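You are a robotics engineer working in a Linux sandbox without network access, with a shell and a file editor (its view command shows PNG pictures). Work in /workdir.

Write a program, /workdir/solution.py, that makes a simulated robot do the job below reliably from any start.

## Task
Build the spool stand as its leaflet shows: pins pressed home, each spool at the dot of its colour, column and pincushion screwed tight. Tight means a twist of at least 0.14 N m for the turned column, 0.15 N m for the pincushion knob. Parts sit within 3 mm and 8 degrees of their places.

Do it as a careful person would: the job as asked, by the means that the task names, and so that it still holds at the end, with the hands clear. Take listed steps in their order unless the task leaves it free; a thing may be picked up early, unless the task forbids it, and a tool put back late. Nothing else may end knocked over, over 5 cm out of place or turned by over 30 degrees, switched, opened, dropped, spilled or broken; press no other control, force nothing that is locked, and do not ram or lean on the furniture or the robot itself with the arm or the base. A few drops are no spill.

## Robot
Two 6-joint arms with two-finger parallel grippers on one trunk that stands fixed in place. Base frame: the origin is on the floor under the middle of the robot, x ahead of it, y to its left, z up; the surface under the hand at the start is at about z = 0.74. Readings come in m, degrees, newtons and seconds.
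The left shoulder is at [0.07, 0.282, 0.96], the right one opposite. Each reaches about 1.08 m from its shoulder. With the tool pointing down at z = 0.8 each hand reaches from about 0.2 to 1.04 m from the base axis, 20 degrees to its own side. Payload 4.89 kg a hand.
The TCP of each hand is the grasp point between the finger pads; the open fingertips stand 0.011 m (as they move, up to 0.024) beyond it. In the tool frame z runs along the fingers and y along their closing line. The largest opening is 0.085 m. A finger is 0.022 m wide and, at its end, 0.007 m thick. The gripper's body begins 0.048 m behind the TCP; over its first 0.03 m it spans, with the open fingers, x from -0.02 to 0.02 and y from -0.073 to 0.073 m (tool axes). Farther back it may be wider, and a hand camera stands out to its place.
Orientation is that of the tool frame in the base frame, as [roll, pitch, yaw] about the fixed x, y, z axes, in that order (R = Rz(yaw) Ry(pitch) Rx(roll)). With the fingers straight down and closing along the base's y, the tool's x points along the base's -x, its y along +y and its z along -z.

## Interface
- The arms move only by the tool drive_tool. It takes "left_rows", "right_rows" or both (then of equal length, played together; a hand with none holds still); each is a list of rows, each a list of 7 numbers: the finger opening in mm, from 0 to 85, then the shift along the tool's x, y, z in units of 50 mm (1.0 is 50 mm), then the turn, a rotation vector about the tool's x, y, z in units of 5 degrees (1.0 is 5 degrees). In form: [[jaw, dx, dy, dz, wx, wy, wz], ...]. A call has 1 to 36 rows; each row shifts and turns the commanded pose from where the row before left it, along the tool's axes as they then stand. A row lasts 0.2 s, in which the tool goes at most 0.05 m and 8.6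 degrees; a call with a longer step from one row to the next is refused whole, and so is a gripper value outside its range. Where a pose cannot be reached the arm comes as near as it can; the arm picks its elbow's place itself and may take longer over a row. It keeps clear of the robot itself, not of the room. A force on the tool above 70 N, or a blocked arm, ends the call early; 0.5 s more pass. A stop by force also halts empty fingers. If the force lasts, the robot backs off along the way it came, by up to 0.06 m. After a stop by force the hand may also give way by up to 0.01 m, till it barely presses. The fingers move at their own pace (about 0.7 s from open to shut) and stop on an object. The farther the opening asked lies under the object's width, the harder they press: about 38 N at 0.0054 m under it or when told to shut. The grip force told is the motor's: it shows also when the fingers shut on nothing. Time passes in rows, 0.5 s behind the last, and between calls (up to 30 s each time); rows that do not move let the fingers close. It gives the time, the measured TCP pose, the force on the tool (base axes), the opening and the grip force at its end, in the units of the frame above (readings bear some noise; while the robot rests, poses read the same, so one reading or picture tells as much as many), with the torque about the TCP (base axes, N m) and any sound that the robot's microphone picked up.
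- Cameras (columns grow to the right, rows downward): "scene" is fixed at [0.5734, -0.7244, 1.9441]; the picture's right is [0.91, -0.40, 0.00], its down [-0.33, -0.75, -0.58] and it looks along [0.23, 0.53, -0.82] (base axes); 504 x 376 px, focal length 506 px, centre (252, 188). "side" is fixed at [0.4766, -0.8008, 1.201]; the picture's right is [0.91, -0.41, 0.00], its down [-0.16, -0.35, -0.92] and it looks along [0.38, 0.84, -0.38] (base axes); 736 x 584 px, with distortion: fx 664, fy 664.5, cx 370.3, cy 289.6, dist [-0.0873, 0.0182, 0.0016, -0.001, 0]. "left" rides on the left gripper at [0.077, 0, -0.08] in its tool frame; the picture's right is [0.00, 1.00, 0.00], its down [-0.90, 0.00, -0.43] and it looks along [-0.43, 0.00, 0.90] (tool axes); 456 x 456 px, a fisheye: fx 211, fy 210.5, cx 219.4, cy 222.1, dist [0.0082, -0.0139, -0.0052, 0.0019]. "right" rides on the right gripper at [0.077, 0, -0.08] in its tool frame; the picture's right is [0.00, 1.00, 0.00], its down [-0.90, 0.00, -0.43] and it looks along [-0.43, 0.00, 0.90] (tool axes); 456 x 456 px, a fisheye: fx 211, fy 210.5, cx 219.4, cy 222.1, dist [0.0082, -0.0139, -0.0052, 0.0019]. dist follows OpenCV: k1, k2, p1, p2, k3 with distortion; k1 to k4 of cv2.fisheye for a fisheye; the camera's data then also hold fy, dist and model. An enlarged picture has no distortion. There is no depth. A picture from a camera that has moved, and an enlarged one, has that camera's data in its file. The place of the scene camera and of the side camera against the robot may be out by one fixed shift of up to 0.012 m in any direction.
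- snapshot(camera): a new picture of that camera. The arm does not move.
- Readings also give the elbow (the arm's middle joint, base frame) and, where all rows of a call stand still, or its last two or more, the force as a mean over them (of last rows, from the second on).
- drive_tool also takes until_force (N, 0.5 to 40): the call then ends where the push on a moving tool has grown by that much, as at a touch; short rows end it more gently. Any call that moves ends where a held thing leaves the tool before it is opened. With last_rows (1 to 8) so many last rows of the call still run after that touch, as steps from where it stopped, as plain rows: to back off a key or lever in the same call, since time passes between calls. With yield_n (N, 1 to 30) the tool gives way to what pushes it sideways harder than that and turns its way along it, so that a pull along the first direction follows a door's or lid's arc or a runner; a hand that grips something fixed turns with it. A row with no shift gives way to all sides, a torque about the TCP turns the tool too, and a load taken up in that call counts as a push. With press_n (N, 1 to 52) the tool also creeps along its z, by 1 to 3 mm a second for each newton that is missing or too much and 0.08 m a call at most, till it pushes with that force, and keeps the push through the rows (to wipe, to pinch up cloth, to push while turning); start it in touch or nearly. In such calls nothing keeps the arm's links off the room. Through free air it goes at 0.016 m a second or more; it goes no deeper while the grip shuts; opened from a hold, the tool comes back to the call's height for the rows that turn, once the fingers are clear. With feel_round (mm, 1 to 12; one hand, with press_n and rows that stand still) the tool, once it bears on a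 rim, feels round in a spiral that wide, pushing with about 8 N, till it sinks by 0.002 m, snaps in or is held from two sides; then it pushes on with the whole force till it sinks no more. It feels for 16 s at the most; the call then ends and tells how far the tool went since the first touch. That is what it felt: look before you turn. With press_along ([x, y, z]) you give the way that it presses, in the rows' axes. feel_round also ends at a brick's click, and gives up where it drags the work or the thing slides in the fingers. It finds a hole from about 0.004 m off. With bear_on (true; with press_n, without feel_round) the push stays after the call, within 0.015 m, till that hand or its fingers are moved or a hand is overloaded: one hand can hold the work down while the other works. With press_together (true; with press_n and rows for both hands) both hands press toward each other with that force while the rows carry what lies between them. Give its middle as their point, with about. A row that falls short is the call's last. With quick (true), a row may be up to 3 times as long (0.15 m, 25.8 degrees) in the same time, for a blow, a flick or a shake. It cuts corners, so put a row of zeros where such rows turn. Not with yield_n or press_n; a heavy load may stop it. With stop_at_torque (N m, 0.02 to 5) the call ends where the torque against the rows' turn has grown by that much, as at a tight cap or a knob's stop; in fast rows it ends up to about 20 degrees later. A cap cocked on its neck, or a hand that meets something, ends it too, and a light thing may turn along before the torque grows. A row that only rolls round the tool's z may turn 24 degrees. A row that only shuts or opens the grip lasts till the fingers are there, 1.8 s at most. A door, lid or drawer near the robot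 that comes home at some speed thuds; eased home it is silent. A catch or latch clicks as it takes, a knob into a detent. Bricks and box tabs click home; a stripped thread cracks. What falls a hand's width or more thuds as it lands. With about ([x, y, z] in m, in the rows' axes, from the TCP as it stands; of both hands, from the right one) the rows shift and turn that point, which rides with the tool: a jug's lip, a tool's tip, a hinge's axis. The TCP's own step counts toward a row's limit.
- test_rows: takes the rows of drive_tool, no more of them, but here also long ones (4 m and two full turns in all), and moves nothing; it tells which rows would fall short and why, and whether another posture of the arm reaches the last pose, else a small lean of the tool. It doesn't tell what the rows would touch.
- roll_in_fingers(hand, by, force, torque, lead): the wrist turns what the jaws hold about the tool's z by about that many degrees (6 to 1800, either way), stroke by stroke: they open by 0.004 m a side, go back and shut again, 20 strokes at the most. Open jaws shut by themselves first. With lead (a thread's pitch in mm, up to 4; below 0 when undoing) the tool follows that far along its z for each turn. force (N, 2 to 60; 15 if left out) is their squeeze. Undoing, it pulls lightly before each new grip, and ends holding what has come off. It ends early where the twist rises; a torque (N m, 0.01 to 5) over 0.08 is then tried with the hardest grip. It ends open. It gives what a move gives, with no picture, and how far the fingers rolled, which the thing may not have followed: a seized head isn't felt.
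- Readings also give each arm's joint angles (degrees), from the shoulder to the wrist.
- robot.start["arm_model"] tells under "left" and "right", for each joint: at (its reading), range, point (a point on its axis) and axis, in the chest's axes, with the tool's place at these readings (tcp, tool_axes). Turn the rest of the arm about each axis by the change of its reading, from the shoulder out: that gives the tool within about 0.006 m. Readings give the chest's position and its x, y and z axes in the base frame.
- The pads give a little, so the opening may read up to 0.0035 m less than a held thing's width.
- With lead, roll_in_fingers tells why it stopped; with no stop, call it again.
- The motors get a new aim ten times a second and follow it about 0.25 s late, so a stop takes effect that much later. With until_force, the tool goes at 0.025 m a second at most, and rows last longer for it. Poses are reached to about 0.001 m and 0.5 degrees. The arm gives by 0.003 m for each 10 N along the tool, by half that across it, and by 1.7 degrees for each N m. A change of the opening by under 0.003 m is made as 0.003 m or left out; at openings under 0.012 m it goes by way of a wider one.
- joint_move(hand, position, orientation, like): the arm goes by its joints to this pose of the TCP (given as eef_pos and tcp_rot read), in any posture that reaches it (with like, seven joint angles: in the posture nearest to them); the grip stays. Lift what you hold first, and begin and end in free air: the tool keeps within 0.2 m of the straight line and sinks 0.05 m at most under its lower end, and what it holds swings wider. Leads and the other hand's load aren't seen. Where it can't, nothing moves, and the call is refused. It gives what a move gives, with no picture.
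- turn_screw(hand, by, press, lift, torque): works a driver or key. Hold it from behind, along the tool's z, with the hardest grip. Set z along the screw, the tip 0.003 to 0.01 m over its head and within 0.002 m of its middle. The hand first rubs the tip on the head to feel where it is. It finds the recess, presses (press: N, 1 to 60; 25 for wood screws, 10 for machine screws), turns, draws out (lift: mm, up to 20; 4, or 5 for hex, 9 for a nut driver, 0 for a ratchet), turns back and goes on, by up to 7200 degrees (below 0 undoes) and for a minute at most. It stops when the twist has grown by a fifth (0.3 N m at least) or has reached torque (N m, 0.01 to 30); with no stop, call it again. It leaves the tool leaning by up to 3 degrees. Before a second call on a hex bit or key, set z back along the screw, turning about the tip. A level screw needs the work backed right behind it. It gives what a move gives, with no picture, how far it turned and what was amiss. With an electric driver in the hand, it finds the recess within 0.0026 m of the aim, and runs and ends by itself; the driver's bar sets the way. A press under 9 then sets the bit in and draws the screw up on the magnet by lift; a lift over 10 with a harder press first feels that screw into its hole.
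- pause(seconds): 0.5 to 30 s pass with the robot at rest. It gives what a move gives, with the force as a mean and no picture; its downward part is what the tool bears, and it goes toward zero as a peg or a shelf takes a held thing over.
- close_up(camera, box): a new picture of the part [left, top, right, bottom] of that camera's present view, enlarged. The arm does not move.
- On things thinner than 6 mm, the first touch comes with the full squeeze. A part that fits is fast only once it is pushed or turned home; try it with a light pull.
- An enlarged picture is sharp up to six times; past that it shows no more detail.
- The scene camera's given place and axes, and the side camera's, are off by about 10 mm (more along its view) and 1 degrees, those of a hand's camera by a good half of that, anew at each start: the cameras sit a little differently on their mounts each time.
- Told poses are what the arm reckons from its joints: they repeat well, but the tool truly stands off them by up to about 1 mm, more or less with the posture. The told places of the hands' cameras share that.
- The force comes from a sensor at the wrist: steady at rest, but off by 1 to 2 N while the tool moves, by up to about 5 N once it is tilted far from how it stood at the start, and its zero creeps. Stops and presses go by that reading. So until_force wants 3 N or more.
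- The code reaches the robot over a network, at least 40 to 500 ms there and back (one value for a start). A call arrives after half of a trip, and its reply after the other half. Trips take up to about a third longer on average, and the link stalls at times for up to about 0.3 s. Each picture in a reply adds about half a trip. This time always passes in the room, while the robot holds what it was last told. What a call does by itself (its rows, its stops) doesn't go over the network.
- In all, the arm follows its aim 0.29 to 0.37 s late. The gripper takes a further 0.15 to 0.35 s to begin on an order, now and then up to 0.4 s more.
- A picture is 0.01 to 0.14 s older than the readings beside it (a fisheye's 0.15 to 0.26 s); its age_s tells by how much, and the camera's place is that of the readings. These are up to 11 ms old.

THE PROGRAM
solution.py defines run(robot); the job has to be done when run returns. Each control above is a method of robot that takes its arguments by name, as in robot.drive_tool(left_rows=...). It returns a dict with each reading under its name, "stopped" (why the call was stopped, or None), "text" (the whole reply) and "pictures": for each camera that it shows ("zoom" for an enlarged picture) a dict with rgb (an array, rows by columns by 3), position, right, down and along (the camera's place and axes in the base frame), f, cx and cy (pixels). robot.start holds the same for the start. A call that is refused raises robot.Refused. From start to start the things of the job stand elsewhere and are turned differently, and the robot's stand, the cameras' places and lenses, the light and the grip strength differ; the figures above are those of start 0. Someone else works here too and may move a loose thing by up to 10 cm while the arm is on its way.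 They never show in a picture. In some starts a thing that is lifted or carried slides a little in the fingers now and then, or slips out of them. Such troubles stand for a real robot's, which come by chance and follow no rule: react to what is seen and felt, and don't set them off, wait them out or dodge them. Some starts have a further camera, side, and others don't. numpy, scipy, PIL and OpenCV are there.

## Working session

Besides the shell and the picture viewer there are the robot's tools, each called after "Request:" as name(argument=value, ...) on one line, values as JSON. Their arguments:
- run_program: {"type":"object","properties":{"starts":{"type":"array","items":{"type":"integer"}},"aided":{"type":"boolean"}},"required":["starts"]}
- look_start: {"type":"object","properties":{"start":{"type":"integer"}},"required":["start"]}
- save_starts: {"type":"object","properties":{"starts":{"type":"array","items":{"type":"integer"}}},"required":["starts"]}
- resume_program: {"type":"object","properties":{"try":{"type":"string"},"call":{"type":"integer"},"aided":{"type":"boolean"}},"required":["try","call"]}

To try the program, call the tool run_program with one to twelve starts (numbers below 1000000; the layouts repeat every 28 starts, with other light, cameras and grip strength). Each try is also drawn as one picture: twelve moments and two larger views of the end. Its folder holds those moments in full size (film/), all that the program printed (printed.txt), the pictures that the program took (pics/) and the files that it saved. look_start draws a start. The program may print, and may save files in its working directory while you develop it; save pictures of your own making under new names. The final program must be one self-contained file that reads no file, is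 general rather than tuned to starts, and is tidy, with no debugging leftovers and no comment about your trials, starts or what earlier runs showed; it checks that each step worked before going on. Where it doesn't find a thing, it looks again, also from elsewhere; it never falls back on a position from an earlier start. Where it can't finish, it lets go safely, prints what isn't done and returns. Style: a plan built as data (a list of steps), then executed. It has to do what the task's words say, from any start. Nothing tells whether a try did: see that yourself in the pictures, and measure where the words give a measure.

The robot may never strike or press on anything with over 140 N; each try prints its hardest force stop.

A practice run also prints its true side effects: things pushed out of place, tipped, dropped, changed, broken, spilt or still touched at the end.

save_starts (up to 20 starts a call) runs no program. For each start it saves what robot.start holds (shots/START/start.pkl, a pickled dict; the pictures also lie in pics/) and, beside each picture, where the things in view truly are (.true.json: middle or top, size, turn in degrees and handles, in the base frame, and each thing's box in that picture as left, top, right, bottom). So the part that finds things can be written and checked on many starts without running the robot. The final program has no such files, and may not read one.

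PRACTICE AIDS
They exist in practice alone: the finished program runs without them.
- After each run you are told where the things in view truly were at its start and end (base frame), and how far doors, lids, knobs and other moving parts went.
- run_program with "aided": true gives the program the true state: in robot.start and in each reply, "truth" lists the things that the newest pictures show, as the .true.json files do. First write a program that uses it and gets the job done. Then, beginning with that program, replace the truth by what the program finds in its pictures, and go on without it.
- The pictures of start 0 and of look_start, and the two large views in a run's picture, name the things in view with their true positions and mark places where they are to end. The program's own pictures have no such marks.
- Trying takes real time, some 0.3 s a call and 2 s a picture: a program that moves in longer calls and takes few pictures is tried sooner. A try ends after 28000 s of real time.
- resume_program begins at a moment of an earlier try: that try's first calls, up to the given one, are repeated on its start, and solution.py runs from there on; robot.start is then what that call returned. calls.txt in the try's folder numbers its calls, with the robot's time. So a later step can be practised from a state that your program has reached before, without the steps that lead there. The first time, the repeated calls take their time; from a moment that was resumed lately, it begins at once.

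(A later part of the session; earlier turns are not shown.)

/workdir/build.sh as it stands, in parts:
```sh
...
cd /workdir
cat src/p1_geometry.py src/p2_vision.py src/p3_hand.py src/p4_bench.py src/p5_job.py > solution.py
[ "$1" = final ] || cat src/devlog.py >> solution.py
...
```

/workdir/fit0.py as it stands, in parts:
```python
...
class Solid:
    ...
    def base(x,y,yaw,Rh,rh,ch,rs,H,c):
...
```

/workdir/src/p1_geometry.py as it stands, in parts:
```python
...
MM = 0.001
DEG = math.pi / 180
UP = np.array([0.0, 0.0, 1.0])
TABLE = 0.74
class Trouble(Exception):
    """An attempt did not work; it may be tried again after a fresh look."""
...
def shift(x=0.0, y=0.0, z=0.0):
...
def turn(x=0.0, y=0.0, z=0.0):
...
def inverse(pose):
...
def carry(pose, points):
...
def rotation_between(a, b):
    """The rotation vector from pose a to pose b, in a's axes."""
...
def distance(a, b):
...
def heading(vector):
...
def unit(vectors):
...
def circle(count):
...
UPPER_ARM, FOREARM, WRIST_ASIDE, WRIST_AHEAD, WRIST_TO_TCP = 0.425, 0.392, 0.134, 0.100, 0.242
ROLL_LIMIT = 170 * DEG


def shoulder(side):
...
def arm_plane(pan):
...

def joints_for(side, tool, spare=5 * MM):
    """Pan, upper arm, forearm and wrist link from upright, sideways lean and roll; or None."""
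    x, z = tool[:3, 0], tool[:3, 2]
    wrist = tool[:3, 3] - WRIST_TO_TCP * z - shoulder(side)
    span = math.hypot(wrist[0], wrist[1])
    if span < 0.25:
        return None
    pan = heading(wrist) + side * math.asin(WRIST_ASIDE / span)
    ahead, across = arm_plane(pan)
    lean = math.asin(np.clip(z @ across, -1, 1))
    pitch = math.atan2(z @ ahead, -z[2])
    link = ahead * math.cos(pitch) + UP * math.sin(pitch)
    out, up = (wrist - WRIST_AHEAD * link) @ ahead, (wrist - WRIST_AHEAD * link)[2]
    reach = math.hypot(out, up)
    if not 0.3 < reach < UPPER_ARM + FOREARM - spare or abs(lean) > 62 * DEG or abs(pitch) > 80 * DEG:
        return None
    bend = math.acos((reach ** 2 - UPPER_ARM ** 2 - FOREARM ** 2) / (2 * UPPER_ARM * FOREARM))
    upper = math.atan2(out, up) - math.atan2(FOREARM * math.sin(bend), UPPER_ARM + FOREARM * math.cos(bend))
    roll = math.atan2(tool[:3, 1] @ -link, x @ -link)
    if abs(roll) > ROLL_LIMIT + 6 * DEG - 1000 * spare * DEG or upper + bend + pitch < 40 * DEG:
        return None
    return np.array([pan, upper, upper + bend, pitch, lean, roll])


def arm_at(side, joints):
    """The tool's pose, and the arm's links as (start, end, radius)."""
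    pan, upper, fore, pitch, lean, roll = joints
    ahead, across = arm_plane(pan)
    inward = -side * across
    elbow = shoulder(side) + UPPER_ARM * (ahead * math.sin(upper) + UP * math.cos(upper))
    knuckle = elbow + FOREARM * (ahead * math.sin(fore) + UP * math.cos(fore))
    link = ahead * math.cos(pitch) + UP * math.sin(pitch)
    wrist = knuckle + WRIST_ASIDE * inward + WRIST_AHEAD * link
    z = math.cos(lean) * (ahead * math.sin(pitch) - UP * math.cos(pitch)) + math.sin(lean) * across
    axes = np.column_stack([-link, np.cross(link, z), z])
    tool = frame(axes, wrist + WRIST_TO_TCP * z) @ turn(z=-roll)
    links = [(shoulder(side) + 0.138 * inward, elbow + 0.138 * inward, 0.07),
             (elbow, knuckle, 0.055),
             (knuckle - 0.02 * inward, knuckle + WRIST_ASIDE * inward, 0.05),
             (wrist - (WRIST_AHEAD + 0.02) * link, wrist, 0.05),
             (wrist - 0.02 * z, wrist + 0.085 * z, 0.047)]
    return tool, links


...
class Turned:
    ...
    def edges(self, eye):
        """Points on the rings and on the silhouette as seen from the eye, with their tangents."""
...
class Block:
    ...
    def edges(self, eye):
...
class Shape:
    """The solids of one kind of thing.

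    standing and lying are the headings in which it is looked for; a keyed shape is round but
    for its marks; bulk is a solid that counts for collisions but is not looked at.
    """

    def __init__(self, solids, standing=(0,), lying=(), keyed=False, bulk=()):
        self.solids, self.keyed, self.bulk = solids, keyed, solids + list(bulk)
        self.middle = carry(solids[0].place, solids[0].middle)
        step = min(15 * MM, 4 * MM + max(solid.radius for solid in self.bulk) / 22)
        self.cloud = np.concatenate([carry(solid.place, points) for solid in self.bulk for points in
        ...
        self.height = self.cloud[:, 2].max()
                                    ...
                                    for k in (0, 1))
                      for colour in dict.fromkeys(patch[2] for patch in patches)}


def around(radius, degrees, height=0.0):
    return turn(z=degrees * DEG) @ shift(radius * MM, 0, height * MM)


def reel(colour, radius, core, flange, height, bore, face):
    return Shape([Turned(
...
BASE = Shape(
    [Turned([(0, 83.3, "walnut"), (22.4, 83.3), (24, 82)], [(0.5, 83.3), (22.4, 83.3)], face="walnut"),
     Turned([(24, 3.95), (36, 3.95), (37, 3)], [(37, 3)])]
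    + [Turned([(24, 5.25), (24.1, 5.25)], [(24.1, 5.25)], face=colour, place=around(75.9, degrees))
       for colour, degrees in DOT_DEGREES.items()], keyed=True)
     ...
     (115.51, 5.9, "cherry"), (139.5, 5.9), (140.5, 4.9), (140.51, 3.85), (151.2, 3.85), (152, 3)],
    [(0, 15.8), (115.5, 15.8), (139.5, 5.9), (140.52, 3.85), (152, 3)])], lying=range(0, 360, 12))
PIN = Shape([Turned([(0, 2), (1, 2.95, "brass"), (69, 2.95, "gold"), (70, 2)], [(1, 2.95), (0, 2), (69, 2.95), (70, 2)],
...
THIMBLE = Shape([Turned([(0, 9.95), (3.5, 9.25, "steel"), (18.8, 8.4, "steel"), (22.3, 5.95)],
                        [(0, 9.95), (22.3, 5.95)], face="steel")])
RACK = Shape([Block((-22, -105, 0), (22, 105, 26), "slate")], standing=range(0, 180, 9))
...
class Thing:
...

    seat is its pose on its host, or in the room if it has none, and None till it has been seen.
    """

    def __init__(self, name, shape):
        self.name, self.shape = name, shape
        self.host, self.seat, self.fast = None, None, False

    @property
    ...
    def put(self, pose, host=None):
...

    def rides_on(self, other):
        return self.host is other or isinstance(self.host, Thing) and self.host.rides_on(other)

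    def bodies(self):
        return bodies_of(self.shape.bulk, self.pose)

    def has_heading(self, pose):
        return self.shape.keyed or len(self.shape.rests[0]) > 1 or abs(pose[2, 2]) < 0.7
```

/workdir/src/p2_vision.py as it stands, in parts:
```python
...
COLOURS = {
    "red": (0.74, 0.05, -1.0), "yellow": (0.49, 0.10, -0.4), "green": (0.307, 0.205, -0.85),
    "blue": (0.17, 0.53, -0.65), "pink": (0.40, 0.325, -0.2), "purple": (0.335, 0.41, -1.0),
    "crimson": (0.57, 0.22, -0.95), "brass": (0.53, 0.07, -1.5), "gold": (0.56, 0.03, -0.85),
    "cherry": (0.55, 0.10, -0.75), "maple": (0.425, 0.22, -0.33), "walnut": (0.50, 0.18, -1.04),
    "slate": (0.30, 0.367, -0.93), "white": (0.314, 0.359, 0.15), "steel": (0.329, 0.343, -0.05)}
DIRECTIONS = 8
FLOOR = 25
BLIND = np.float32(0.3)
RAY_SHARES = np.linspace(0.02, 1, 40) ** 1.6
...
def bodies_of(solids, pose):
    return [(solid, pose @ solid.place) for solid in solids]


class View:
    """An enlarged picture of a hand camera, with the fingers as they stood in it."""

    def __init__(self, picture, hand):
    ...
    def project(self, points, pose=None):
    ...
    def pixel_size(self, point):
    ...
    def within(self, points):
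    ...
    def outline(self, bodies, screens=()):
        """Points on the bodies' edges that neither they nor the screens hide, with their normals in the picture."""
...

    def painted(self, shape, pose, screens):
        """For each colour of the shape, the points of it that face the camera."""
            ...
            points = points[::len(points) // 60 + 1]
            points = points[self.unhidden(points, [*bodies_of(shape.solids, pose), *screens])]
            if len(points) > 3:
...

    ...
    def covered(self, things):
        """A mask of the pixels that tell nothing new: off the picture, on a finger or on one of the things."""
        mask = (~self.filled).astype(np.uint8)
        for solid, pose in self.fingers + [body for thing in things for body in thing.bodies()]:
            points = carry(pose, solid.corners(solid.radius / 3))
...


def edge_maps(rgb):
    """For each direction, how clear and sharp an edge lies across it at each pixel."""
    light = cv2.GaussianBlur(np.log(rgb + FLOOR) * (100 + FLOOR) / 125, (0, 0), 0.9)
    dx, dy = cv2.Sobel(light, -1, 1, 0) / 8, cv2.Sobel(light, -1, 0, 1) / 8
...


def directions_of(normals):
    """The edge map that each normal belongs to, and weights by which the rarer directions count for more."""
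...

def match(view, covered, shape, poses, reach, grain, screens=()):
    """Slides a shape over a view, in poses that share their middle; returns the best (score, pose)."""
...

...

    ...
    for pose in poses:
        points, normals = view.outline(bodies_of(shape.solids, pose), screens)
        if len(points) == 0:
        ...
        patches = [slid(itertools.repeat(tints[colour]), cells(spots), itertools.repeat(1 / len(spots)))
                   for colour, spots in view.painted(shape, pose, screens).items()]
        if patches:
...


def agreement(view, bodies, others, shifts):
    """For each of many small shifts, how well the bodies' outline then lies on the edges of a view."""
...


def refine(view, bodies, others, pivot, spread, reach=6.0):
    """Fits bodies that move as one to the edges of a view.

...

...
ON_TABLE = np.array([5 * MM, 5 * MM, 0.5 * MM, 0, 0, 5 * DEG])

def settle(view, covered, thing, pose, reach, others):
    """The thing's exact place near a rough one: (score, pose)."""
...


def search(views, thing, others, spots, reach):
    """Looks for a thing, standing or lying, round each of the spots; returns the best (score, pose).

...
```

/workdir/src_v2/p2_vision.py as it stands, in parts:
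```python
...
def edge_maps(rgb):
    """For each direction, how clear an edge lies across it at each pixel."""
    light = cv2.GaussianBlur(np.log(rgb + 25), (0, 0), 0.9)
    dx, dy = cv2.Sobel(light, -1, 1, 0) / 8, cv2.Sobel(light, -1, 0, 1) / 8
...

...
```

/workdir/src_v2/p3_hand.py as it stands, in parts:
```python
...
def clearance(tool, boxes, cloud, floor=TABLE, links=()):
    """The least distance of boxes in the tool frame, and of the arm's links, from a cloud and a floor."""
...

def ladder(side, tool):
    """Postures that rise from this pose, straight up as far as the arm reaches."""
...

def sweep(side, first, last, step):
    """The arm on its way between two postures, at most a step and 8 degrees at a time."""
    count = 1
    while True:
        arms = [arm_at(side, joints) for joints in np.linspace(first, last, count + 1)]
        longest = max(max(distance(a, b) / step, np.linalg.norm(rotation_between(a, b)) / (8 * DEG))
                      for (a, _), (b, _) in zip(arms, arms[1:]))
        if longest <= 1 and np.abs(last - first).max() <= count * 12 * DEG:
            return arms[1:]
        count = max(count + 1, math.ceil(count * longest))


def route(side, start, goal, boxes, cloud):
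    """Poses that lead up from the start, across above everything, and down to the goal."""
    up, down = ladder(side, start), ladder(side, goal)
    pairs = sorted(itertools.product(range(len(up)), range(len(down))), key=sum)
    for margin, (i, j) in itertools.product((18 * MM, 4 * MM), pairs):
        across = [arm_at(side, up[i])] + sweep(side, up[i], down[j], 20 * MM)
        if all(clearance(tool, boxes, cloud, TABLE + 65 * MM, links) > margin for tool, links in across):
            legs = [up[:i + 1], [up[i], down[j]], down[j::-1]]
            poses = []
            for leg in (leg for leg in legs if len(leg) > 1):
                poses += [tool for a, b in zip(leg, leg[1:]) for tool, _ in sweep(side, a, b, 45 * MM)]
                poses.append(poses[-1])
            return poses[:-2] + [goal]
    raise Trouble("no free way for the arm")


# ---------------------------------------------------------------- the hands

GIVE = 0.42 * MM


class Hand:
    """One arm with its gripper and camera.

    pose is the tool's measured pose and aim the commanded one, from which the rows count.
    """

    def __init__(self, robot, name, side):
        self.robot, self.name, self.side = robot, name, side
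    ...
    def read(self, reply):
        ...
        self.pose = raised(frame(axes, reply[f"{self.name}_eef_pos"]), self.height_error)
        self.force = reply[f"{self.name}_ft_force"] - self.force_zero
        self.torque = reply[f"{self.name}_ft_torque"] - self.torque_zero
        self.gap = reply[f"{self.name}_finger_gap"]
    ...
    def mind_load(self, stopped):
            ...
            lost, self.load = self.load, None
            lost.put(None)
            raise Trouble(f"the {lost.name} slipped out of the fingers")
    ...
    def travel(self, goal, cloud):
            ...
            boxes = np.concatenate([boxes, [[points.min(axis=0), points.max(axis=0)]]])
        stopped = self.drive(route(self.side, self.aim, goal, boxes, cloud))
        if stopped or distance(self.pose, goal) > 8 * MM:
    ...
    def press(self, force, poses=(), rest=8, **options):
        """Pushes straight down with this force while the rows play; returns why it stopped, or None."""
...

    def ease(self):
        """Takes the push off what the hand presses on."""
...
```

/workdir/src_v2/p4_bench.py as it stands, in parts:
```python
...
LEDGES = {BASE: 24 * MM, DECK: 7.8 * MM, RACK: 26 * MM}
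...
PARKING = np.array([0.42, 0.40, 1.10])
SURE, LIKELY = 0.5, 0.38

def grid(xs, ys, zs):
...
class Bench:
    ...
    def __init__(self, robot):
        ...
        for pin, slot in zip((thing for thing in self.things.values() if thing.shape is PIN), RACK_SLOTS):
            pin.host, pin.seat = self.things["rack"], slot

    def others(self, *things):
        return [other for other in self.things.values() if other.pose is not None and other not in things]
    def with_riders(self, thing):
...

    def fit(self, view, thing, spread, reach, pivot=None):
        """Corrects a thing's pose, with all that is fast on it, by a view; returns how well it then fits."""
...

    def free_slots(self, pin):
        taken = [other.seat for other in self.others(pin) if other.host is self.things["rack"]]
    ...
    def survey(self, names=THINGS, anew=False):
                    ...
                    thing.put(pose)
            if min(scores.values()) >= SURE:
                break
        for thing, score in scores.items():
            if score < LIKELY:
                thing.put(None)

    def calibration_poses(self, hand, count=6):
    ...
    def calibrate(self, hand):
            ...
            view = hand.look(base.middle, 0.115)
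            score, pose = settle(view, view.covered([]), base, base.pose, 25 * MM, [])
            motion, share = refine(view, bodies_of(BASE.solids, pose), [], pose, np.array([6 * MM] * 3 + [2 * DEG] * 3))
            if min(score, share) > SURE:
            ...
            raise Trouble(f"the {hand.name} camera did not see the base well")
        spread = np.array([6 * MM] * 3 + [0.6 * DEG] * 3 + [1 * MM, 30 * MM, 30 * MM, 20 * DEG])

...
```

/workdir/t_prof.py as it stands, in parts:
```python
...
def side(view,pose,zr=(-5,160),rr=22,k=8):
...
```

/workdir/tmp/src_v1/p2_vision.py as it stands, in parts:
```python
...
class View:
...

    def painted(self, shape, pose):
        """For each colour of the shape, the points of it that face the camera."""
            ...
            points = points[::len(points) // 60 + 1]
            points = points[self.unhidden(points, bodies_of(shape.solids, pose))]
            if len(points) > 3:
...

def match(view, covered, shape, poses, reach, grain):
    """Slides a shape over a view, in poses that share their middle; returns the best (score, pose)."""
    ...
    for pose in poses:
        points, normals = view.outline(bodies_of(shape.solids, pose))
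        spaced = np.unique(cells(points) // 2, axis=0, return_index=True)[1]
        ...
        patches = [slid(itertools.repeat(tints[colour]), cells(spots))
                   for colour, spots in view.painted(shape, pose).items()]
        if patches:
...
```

```bash
cd /workdir && python - <<'EOF'
def sub(p,old,new):
    assert p.count(old)==1,(p.count(old),old)
    return p.replace(old,new)
def between(p,a,b,new):
    i=p.index(a); j=p.index(b,i); return p[:i]+new+p[j:]

# ---------------- geometry
p=open('src/p1_geometry.py').read()
p=between(p,'def joints_for(','def arm_at(','''def elbow_angles(out, up):
    """The upper arm's and the forearm's angles from upright that reach so far out and up."""
    bend = math.acos(min(1.0, (out ** 2 + up ** 2 - UPPER_ARM ** 2 - FOREARM ** 2) / (2 * UPPER_ARM * FOREARM)))
    upper = math.atan2(out, up) - math.atan2(FOREARM * math.sin(bend), UPPER_ARM + FOREARM * math.cos(bend))
    return upper, upper + bend


def arm_span(joints):
    """How far out and up the upper arm and the forearm reach together."""
    return [UPPER_ARM, FOREARM] @ np.column_stack([np.sin(joints[1:3]), np.cos(joints[1:3])])


def posture(side, tool):
    """The joints for a pose: pan, upper arm, forearm and wrist link from upright, sideways lean and roll."""
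    x, y, z = tool[:3, :3].T
    wrist = tool[:3, 3] - WRIST_TO_TCP * z - shoulder(side)
    pan = heading(wrist) + side * math.asin(min(1.0, WRIST_ASIDE / math.hypot(wrist[0], wrist[1])))
    ahead, across = arm_plane(pan)
    pitch = math.atan2(z @ ahead, -z[2])
    link = ahead * math.cos(pitch) + UP * math.sin(pitch)
    knuckle = wrist - WRIST_AHEAD * link
    return np.array([pan, *elbow_angles(knuckle @ ahead, knuckle[2]), pitch,
                     math.asin(np.clip(z @ across, -1, 1)), math.atan2(y @ -link, x @ -link)])


def joints_for(side, tool, spare=5 * MM):
    """The posture for a pose, or None where the arm has not so much reach to spare."""
    joints = posture(side, tool)
    fore, pitch, lean, roll = joints[2:] / DEG
    span = arm_span(joints)
    fits = (span[0] > 0.12 and 0.3 < np.linalg.norm(span) < UPPER_ARM + FOREARM - spare - 0.01 * MM
            and abs(lean) < 62 and abs(pitch) < 80 and abs(roll) < 176 - spare / MM and fore + pitch > 40)
    return joints if fits else None


def lifted(joints, height):
    """The posture with the tool so much higher; at full stretch the tool also comes nearer."""
    span = arm_span(joints)
    longest, up = max(np.linalg.norm(span), UPPER_ARM + FOREARM - 5 * MM), span[1] + height
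    out = min(span[0], math.sqrt(max(longest ** 2 - up ** 2, 0.0)))
    return np.array([joints[0], *elbow_angles(out, up), *joints[3:]])


''')
p=sub(p,'ROLL_LIMIT = 170 * DEG\n','')
p=sub(p,'''    for its marks; bulk is a solid that counts for collisions but is not looked at.
''','''    for its marks; bulk is a solid that counts for collisions but is not looked at. Turned end for
    end about the height waist, a shape looks much the same.
''')
p=sub(p,'''keyed=False, bulk=()):
        self.solids, self.keyed, self.bulk = solids, keyed, solids + list(bulk)
''','''keyed=False, bulk=(), waist=None):
        self.solids, self.keyed, self.bulk, self.waist = solids, keyed, solids + list(bulk), waist
''')
p=sub(p,'''                      for colour in dict.fromkeys(patch[2] for patch in patches)}
''','''                      for colour in dict.fromkeys(patch[2] for patch in patches)}

    def readings(self, pose):
        """A pose, and the one that may be mistaken for it."""
        if self.waist is None or pose[2, 2] > 0.7:
            return [pose]
        return [pose, pose @ shift(z=2 * self.waist * MM) @ turn(x=math.pi)]
''')
p=sub(p,'(152, 3)])], lying=range(0, 360, 12))','(152, 3)])], lying=range(0, 360, 12), waist=57.75)')
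p=sub(p,'''[(0, 9.95), (22.3, 5.95)], face="steel")])''','''[(0, 9.95), (22.3, 5.95)], face="steel")], lying=range(0, 360, 24), waist=11.15)''')
open('src/p1_geometry.py','w').write(p)

# ---------------- vision
p=open('src/p2_vision.py').read()
p=sub(p,"np.log(rgb + FLOOR) * (100 + FLOOR) / 125","np.log(rgb + 25)"); p=sub(p,'FLOOR = 25\n','')
p=between(p,'def agreement(','def refine(','''def likeliest(view, bodies, others, turns, shifts, odds):
    """The small motion that lays the bodies' outline best on the edges of a view.

    It is one of the turns and then one of the shifts; odds holds the logarithm of each pair's chance.
    """
    scale = max(1.0, 0.55 * MM / view.pixel_size(carry(bodies[0][1], bodies[0][0].middle)))
    layers = np.array(edge_maps(cv2.resize(view.rgb, None, fx=1 / scale, fy=1 / scale, interpolation=cv2.INTER_AREA)))
    scores = np.array(odds)
    for row, turned in zip(scores, turns):
        points, normals = view.outline([(solid, turned @ pose) for solid, pose in bodies], others + view.fingers)
        points, normals = points[view.within(points)], normals[view.within(points)]
        if len(points) >= 12:
            spaced = np.unique(view.project(points) // (3 * scale), axis=0, return_index=True)[1]
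            cells = ((view.project(points[spaced] + shifts[:, None]) + 0.5) / scale).astype(int)
            cells = cells.clip(0, np.array(layers.shape[:0:-1]) - 1)
            directions, weights = directions_of(normals[spaced])
            row += 40 * layers[directions, cells[..., 1], cells[..., 0]] @ weights
    best_turn, best_shift = np.unravel_index(scores.argmax(), scores.shape)
    return shift(*shifts[best_shift]) @ turns[best_turn]


def log_chances(angles, offsets, angle_spread, offset_spreads):
    """For each pair of an angle and an offset, the logarithm of its chance by the normal law."""
    return -0.5 * np.add.outer((angles / angle_spread) ** 2, ((offsets / offset_spreads) ** 2).sum(axis=1))


''')
p=between(p,'def settle(','def search(','''def best_of(findings):
    return max(findings, key=lambda finding: finding[0])


def settle(view, covered, thing, pose, reach, others):
    """The exact place of a thing on a level top, near a rough one: (score, pose)."""
    shape = thing.shape
    score, pose = match(view, covered, shape, [pose], reach, shape.grain)
    if shape.keyed:
        turns = [pose @ turn(z=degrees * DEG) for degrees in range(0, 360, 5)]
        score, pose = match(view, covered, shape, turns, 1.5 * shape.grain, 1.2 * MM)
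    middle = carry(pose, shape.middle)
    spread = ON_TABLE if thing.has_heading(pose) else ON_TABLE * [1, 1, 1, 0, 0, 0]
    motion, _ = refine(view, bodies_of(shape.solids, pose), bulk_of(others), shift(*middle), spread,
                       max(5.0, 2.5 * shape.grain / view.pixel_size(middle)))
    return match(view, covered, shape, [motion @ pose], 0.0, shape.grain / 1.5)[0], motion @ pose


''')
p=p[:p.index('def search(')]+'''def search(views, thing, rests, others, spots, reach):
    """Looks for a thing in each way of resting round each of the spots; returns the best (score, pose).

    Of two likely places, the one that a second view bears out is taken.
    """
    shape, masks, rough, ranked = thing.shape, {view: view.covered(others) for view in views}, [], [(0.0, 0.0, None)]
    for view, rest, spot in itertools.product(views, rests, spots):
        score, pose = match(view, masks[view], shape, [shift(*spot) @ pose for pose in rest], reach, 1.3 * shape.grain)
        if score > BLIND:
            rough.append((score, pose, view))
    for _, pose, view in sorted(rough, key=lambda entry: -entry[0])[:6]:
        for reading in shape.readings(pose):
            score, settled = settle(view, masks[view], thing, reading, 10 * MM + shape.grain, others)
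            backing = [match(second, masks[second], shape, [settled], 20 * MM, shape.grain)[0]
                       for second in views if second is not view]
            ranked.append((score + max([BLIND] + backing), score, settled))
    return best_of(ranked)[1:]
'''
p=sub(p,'def match(view, covered, shape, poses, reach, grain, screens=()):','def match(view, covered, shape, poses, reach, grain):')
p=sub(p,'view.outline(bodies_of(shape.solids, pose), screens)','view.outline(bodies_of(shape.solids, pose))')
p=sub(p,'view.painted(shape, pose, screens).items()','view.painted(shape, pose).items()')
p=sub(p,'def painted(self, shape, pose, screens):','def painted(self, shape, pose):')
p=sub(p,'[*bodies_of(shape.solids, pose), *screens])]','bodies_of(shape.solids, pose))]')
p=sub(p,'''    return [(solid, pose @ solid.place) for solid in solids]
''','''    return [(solid, pose @ solid.place) for solid in solids]


def bulk_of(things):
    return [body for thing in things for body in bodies_of(thing.shape.bulk, thing.pose)]
''')
p=sub(p,'self.fingers + [body for thing in things for body in thing.bodies()]','self.fingers + bulk_of(things)')
p=sub(p,'"crimson": (0.57, 0.22, -0.95)','"crimson": (0.55, 0.225, -0.95)')
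p=sub(p,'"yellow": (0.49, 0.10, -0.4)','"yellow": (0.505, 0.07, -0.42)')
p=sub(p,'"red": (0.74, 0.05, -1.0)','"red": (0.725, 0.065, -1.0)')
p=sub(p,'(0.425, 0.22, -0.33)','(0.425, 0.22, -0.4)')
open('src/p2_vision.py','w').write(p)
p=open('src/p1_geometry.py').read()
p=sub(p,'''    def bodies(self):
        return bodies_of(self.shape.bulk, self.pose)

''','')
open('src/p1_geometry.py','w').write(p)

# ---------------- hands
p=open('src/p3_hand.py').read()
p=between(p,'def ladder(','# ---------------------------------------------------------------- the hands','''def sweep(side, first, last, step):
    """The postures on the way from one to another, at most a step and 8 degrees apart."""
    count = 1
    while True:
        postures = np.linspace(first, last, count + 1)
        tools = [arm_at(side, joints)[0] for joints in postures]
        longest = max(max(distance(a, b) / step, np.linalg.norm(rotation_between(a, b)) / (8 * DEG))
                      for a, b in zip(tools, tools[1:]))
        if longest <= 1 and np.abs(last - first).max() <= count * 12 * DEG:
            return list(postures[1:])
        count = max(count + 1, math.ceil(count * longest))


def headroom(side, joints, lowest, boxes, cloud, floor):
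    """The least rise of a posture, from the lowest up, at which the arm stands clear of everything."""
    rises, rooms = lowest + np.arange(22) * 15 * MM, []
    for rise in rises:
        tool, links = arm_at(side, lifted(joints, rise))
        rooms.append(clearance(tool, boxes, cloud, floor, links))
        if rooms[-1] > 18 * MM:
            return rise
    if max(rooms) < 4 * MM:
        raise Trouble("no free way for the arm")
    return rises[np.argmax(np.array(rooms) > max(rooms) - 3 * MM)]


def route(side, start, goal, boxes, cloud, loaded):
    """Poses that lead up from the start, across above everything and down to the goal; a load goes slow and low."""
    first, last = posture(side, start), joints_for(side, goal, spare=0)
    if last is None:
        raise Trouble("a pose is out of reach")
    stations = [first] + sweep(side, first, last, 25 * MM if loaded else 40 * MM)
    levels = np.array([arm_at(side, joints)[0][2, 3] for joints in stations])
    floor, lowest = (TABLE, levels.min() - levels) if loaded else (TABLE + 65 * MM, 0 * levels)
    lowest[[0, -1]] = 0
    needs = levels + [headroom(side, joints, low, boxes, cloud, floor) for joints, low in zip(stations, lowest)]
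    apart = np.abs(np.subtract.outer(*[np.arange(len(needs))] * 2))
    heights = (needs - 40 * MM * np.maximum(apart - 1, 0)).max(axis=1)
    rises = np.minimum(np.maximum.accumulate(heights), np.maximum.accumulate(heights[::-1])[::-1]) - levels

    def climb(joints, rise):
        return [lifted(joints, height) for height in np.linspace(0, rise, math.ceil(rise / (40 * MM)) + 1)]

    postures = (climb(first, rises[0]) + [lifted(joints, rise) for joints, rise in zip(stations, rises)]
                + climb(last, rises[-1])[::-1])
    return [arm_at(side, joints)[0] for a, b in zip(postures, postures[1:]) for joints in sweep(side, a, b, 48 * MM)]


''')
p=sub(p,'route(self.side, self.aim, goal, boxes, cloud))','route(self.side, self.aim, goal, boxes, cloud, bool(self.load)))')
p=sub(p,'''        self.force = reply[f"{self.name}_ft_force"] - self.force_zero
''','''        self.force = reply.get(f"{self.name}_mean force", reply[f"{self.name}_ft_force"]) - self.force_zero
''')
p=sub(p,'''    def ease(self):''','''    def stir(self, radius):
        """Circles under a light push, so that what the hand holds can find its hole."""
        middle = self.aim
        self.press(4, [shift(*radius * spoke) @ middle for spoke in circle(12)] + [middle], rest=1)

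    def ease(self):''')
open('src/p3_hand.py','w').write(p)

# ---------------- bench
p=open('src/p4_bench.py').read()
p=between(p,'    def fit(','    def free_slots(','''    def fit(self, view, thing, spread, reach, guess=np.eye(4), pivot=None):
        """Corrects a thing's pose by a view, beginning with a guessed motion; returns whether it then fits."""
        pose, pivot = guess @ thing.pose, shift(*thing.middle) if pivot is None else pivot
        motion, share = refine(view, bodies_of(thing.shape.solids, pose), bulk_of(self.others(thing)), pivot, spread,
                               max(4.0, reach / view.pixel_size(thing.middle)))
        if share > FITS:
            thing.put(motion @ pose, thing.host)
        return share > FITS

    def follow(self, view, thing):
        """Finds a thing that may have been pushed or turned a little; returns whether it is there."""
        ticks, angles = np.arange(-14, 15) * 0.75 * MM, np.arange(-7, 8) * 1.5 * DEG
        offsets, pivot = grid(ticks, ticks, [0.0]), shift(*thing.middle)
        guess = likeliest(view, bodies_of(thing.shape.solids, thing.pose), bulk_of(self.others(thing)),
                          [pivot @ turn(z=angle) @ inverse(pivot) for angle in angles], offsets,
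                          log_chances(angles, offsets, 5 * DEG, 5 * MM))
        return self.fit(view, thing, ON_TABLE * [0.3, 0.3, 0.5, 0, 0, 0.3], 1.5 * MM, guess)

    def recognise(self, views, thing, anew):
        """A loose thing in wide views: near its last place, on the table, or on something that it fell on."""
        shape, others = thing.shape, self.others(*self.with_riders(thing))
        if thing.pose is not None and not anew:
            if any(part.fast for part in self.with_riders(thing)) and any(self.follow(view, thing) for view in views):
                return 1.0, thing.pose
            score, pose = best_of(settle(view, view.covered(others), thing, thing.pose, 15 * MM, others) for view in views)
            if score > LIKELY:
                return 1.0, pose
        cell = 0.1 if shape.extent < 0.05 else 0.15
        spots = grid(np.arange(0.45, 1.26, cell), np.arange(-0.65, 0.66, cell), [TABLE])
        rests = shape.rests if thing.upset else shape.rests[:1]
        found = [search(views, thing, rests, others, spots, 0.55 * cell)]
        for ledge in [other for other in others if other.shape in LEDGES and thing.upset and not anew]:
            if best_of(found)[0] < SURE:
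                top = carry(ledge.pose, UP * LEDGES[ledge.shape])
                hiding = [other for other in others if other is not ledge and (
                    other.pose[2, 3] + other.shape.height > top[2] or not ledge.rides_on(other))]
                found.append(search(views, thing, rests, hiding, [top], ledge.shape.radius))
        return best_of(found)

''')
p=sub(p,'''            if min(scores.values()) >= SURE:
                break
        for thing, score in scores.items():
            if score < LIKELY:
                thing.put(None)
''','''            if min(scores.values()) >= SURE:
                break
''')
p=sub(p,'SURE, LIKELY = 0.5, 0.38','# The scores at which a finding counts, and the share of an outline that has to lie on edges.\nSURE, LIKELY, FITS = 0.48, 0.38, 0.45')
p=sub(p,'''            pin.host, pin.seat = self.things["rack"], slot
''','''            pin.host, pin.seat = self.things["rack"], slot
        self.things["column"].upset = True
''')
p=sub(p,'''            score, pose = settle(view, view.covered([]), base, base.pose, 25 * MM, [])
''','''            covered, sight = view.covered([]), unit(base.middle - view.pose[:3, 3])
            _, pose = best_of(match(view, covered, BASE, [shift(*depth * MM * sight) @ base.pose], 25 * MM, 2 * MM)
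                              for depth in range(-35, 36, 5))
            score, pose = settle(view, covered, base, pose, 3 * MM, [])
''')
p=sub(p,'spread = np.array([6 * MM] * 3 + [0.6 * DEG] * 3','spread = np.array([6 * MM, 6 * MM, 12 * MM] + [0.6 * DEG] * 3')
open('src/p4_bench.py','w').write(p)
p=open('src/p1_geometry.py').read()
p=sub(p,'''has been seen.
    """''','''has been seen.
    A thing that is fast is pressed or screwed home; one that is upset may lie on its side.
    """''')
p=sub(p,'self.host, self.seat, self.fast = None, None, False','self.host, self.seat, self.fast, self.upset = None, None, False, False')
p=sub(p,'''    def rides_on(''','''    def lose(self):
        self.host, self.seat, self.fast, self.upset = None, None, False, True

    def rides_on(''')
open('src/p1_geometry.py','w').write(p)
p=open('src/p3_hand.py').read(); p=sub(p,'lost.put(None)','lost.lose()'); open('src/p3_hand.py','w').write(p)
EOF
grep -h "mean force" runs/011_start200/log.txt | head -2 | cut -c1-300; grep -h "fit " runs/011_start2*/log.txt | grep -v "in hand" | grep -E "fit (pin|column|knob|deck|[a-z]+ spool)" | sed -E 's/.*fit (pin|column|knob|deck|[a-z]+ spool).*share ([0-9.]+).*/\1 \2/; s/[a-z]+ spool/spool/' | sort | awk '{a[$1]=a[$1]" "$2} END{for(k in a) print k, a[k]}'
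```

```text
column  0.73 0.79 0.80 0.82 0.83 0.85 0.85 0.85 0.86 0.89
spool  0.91 0.92 0.92 0.93 0.93 0.93 0.93 0.94 0.94 0.94 0.94 0.94 0.94 0.94 0.95 0.95 0.95 0.95 0.95 0.95 0.95 0.96 0.96 0.96
pin  0.81 0.82 0.82 0.84 0.84 0.84 0.85 0.85 0.85 0.85 0.85 0.85 0.86 0.86 0.86 0.88 0.88 0.89 0.89 0.89 0.90 0.90 0.90 0.90 0.90 0.90 0.90 0.91 0.93 0.93 0.93 0.93 0.93 0.94 0.94 0.94 0.95 0.95 0.95 0.96 0.96
deck  0.81 0.82 0.83 0.84 0.86 0.88
knob  0.93
```

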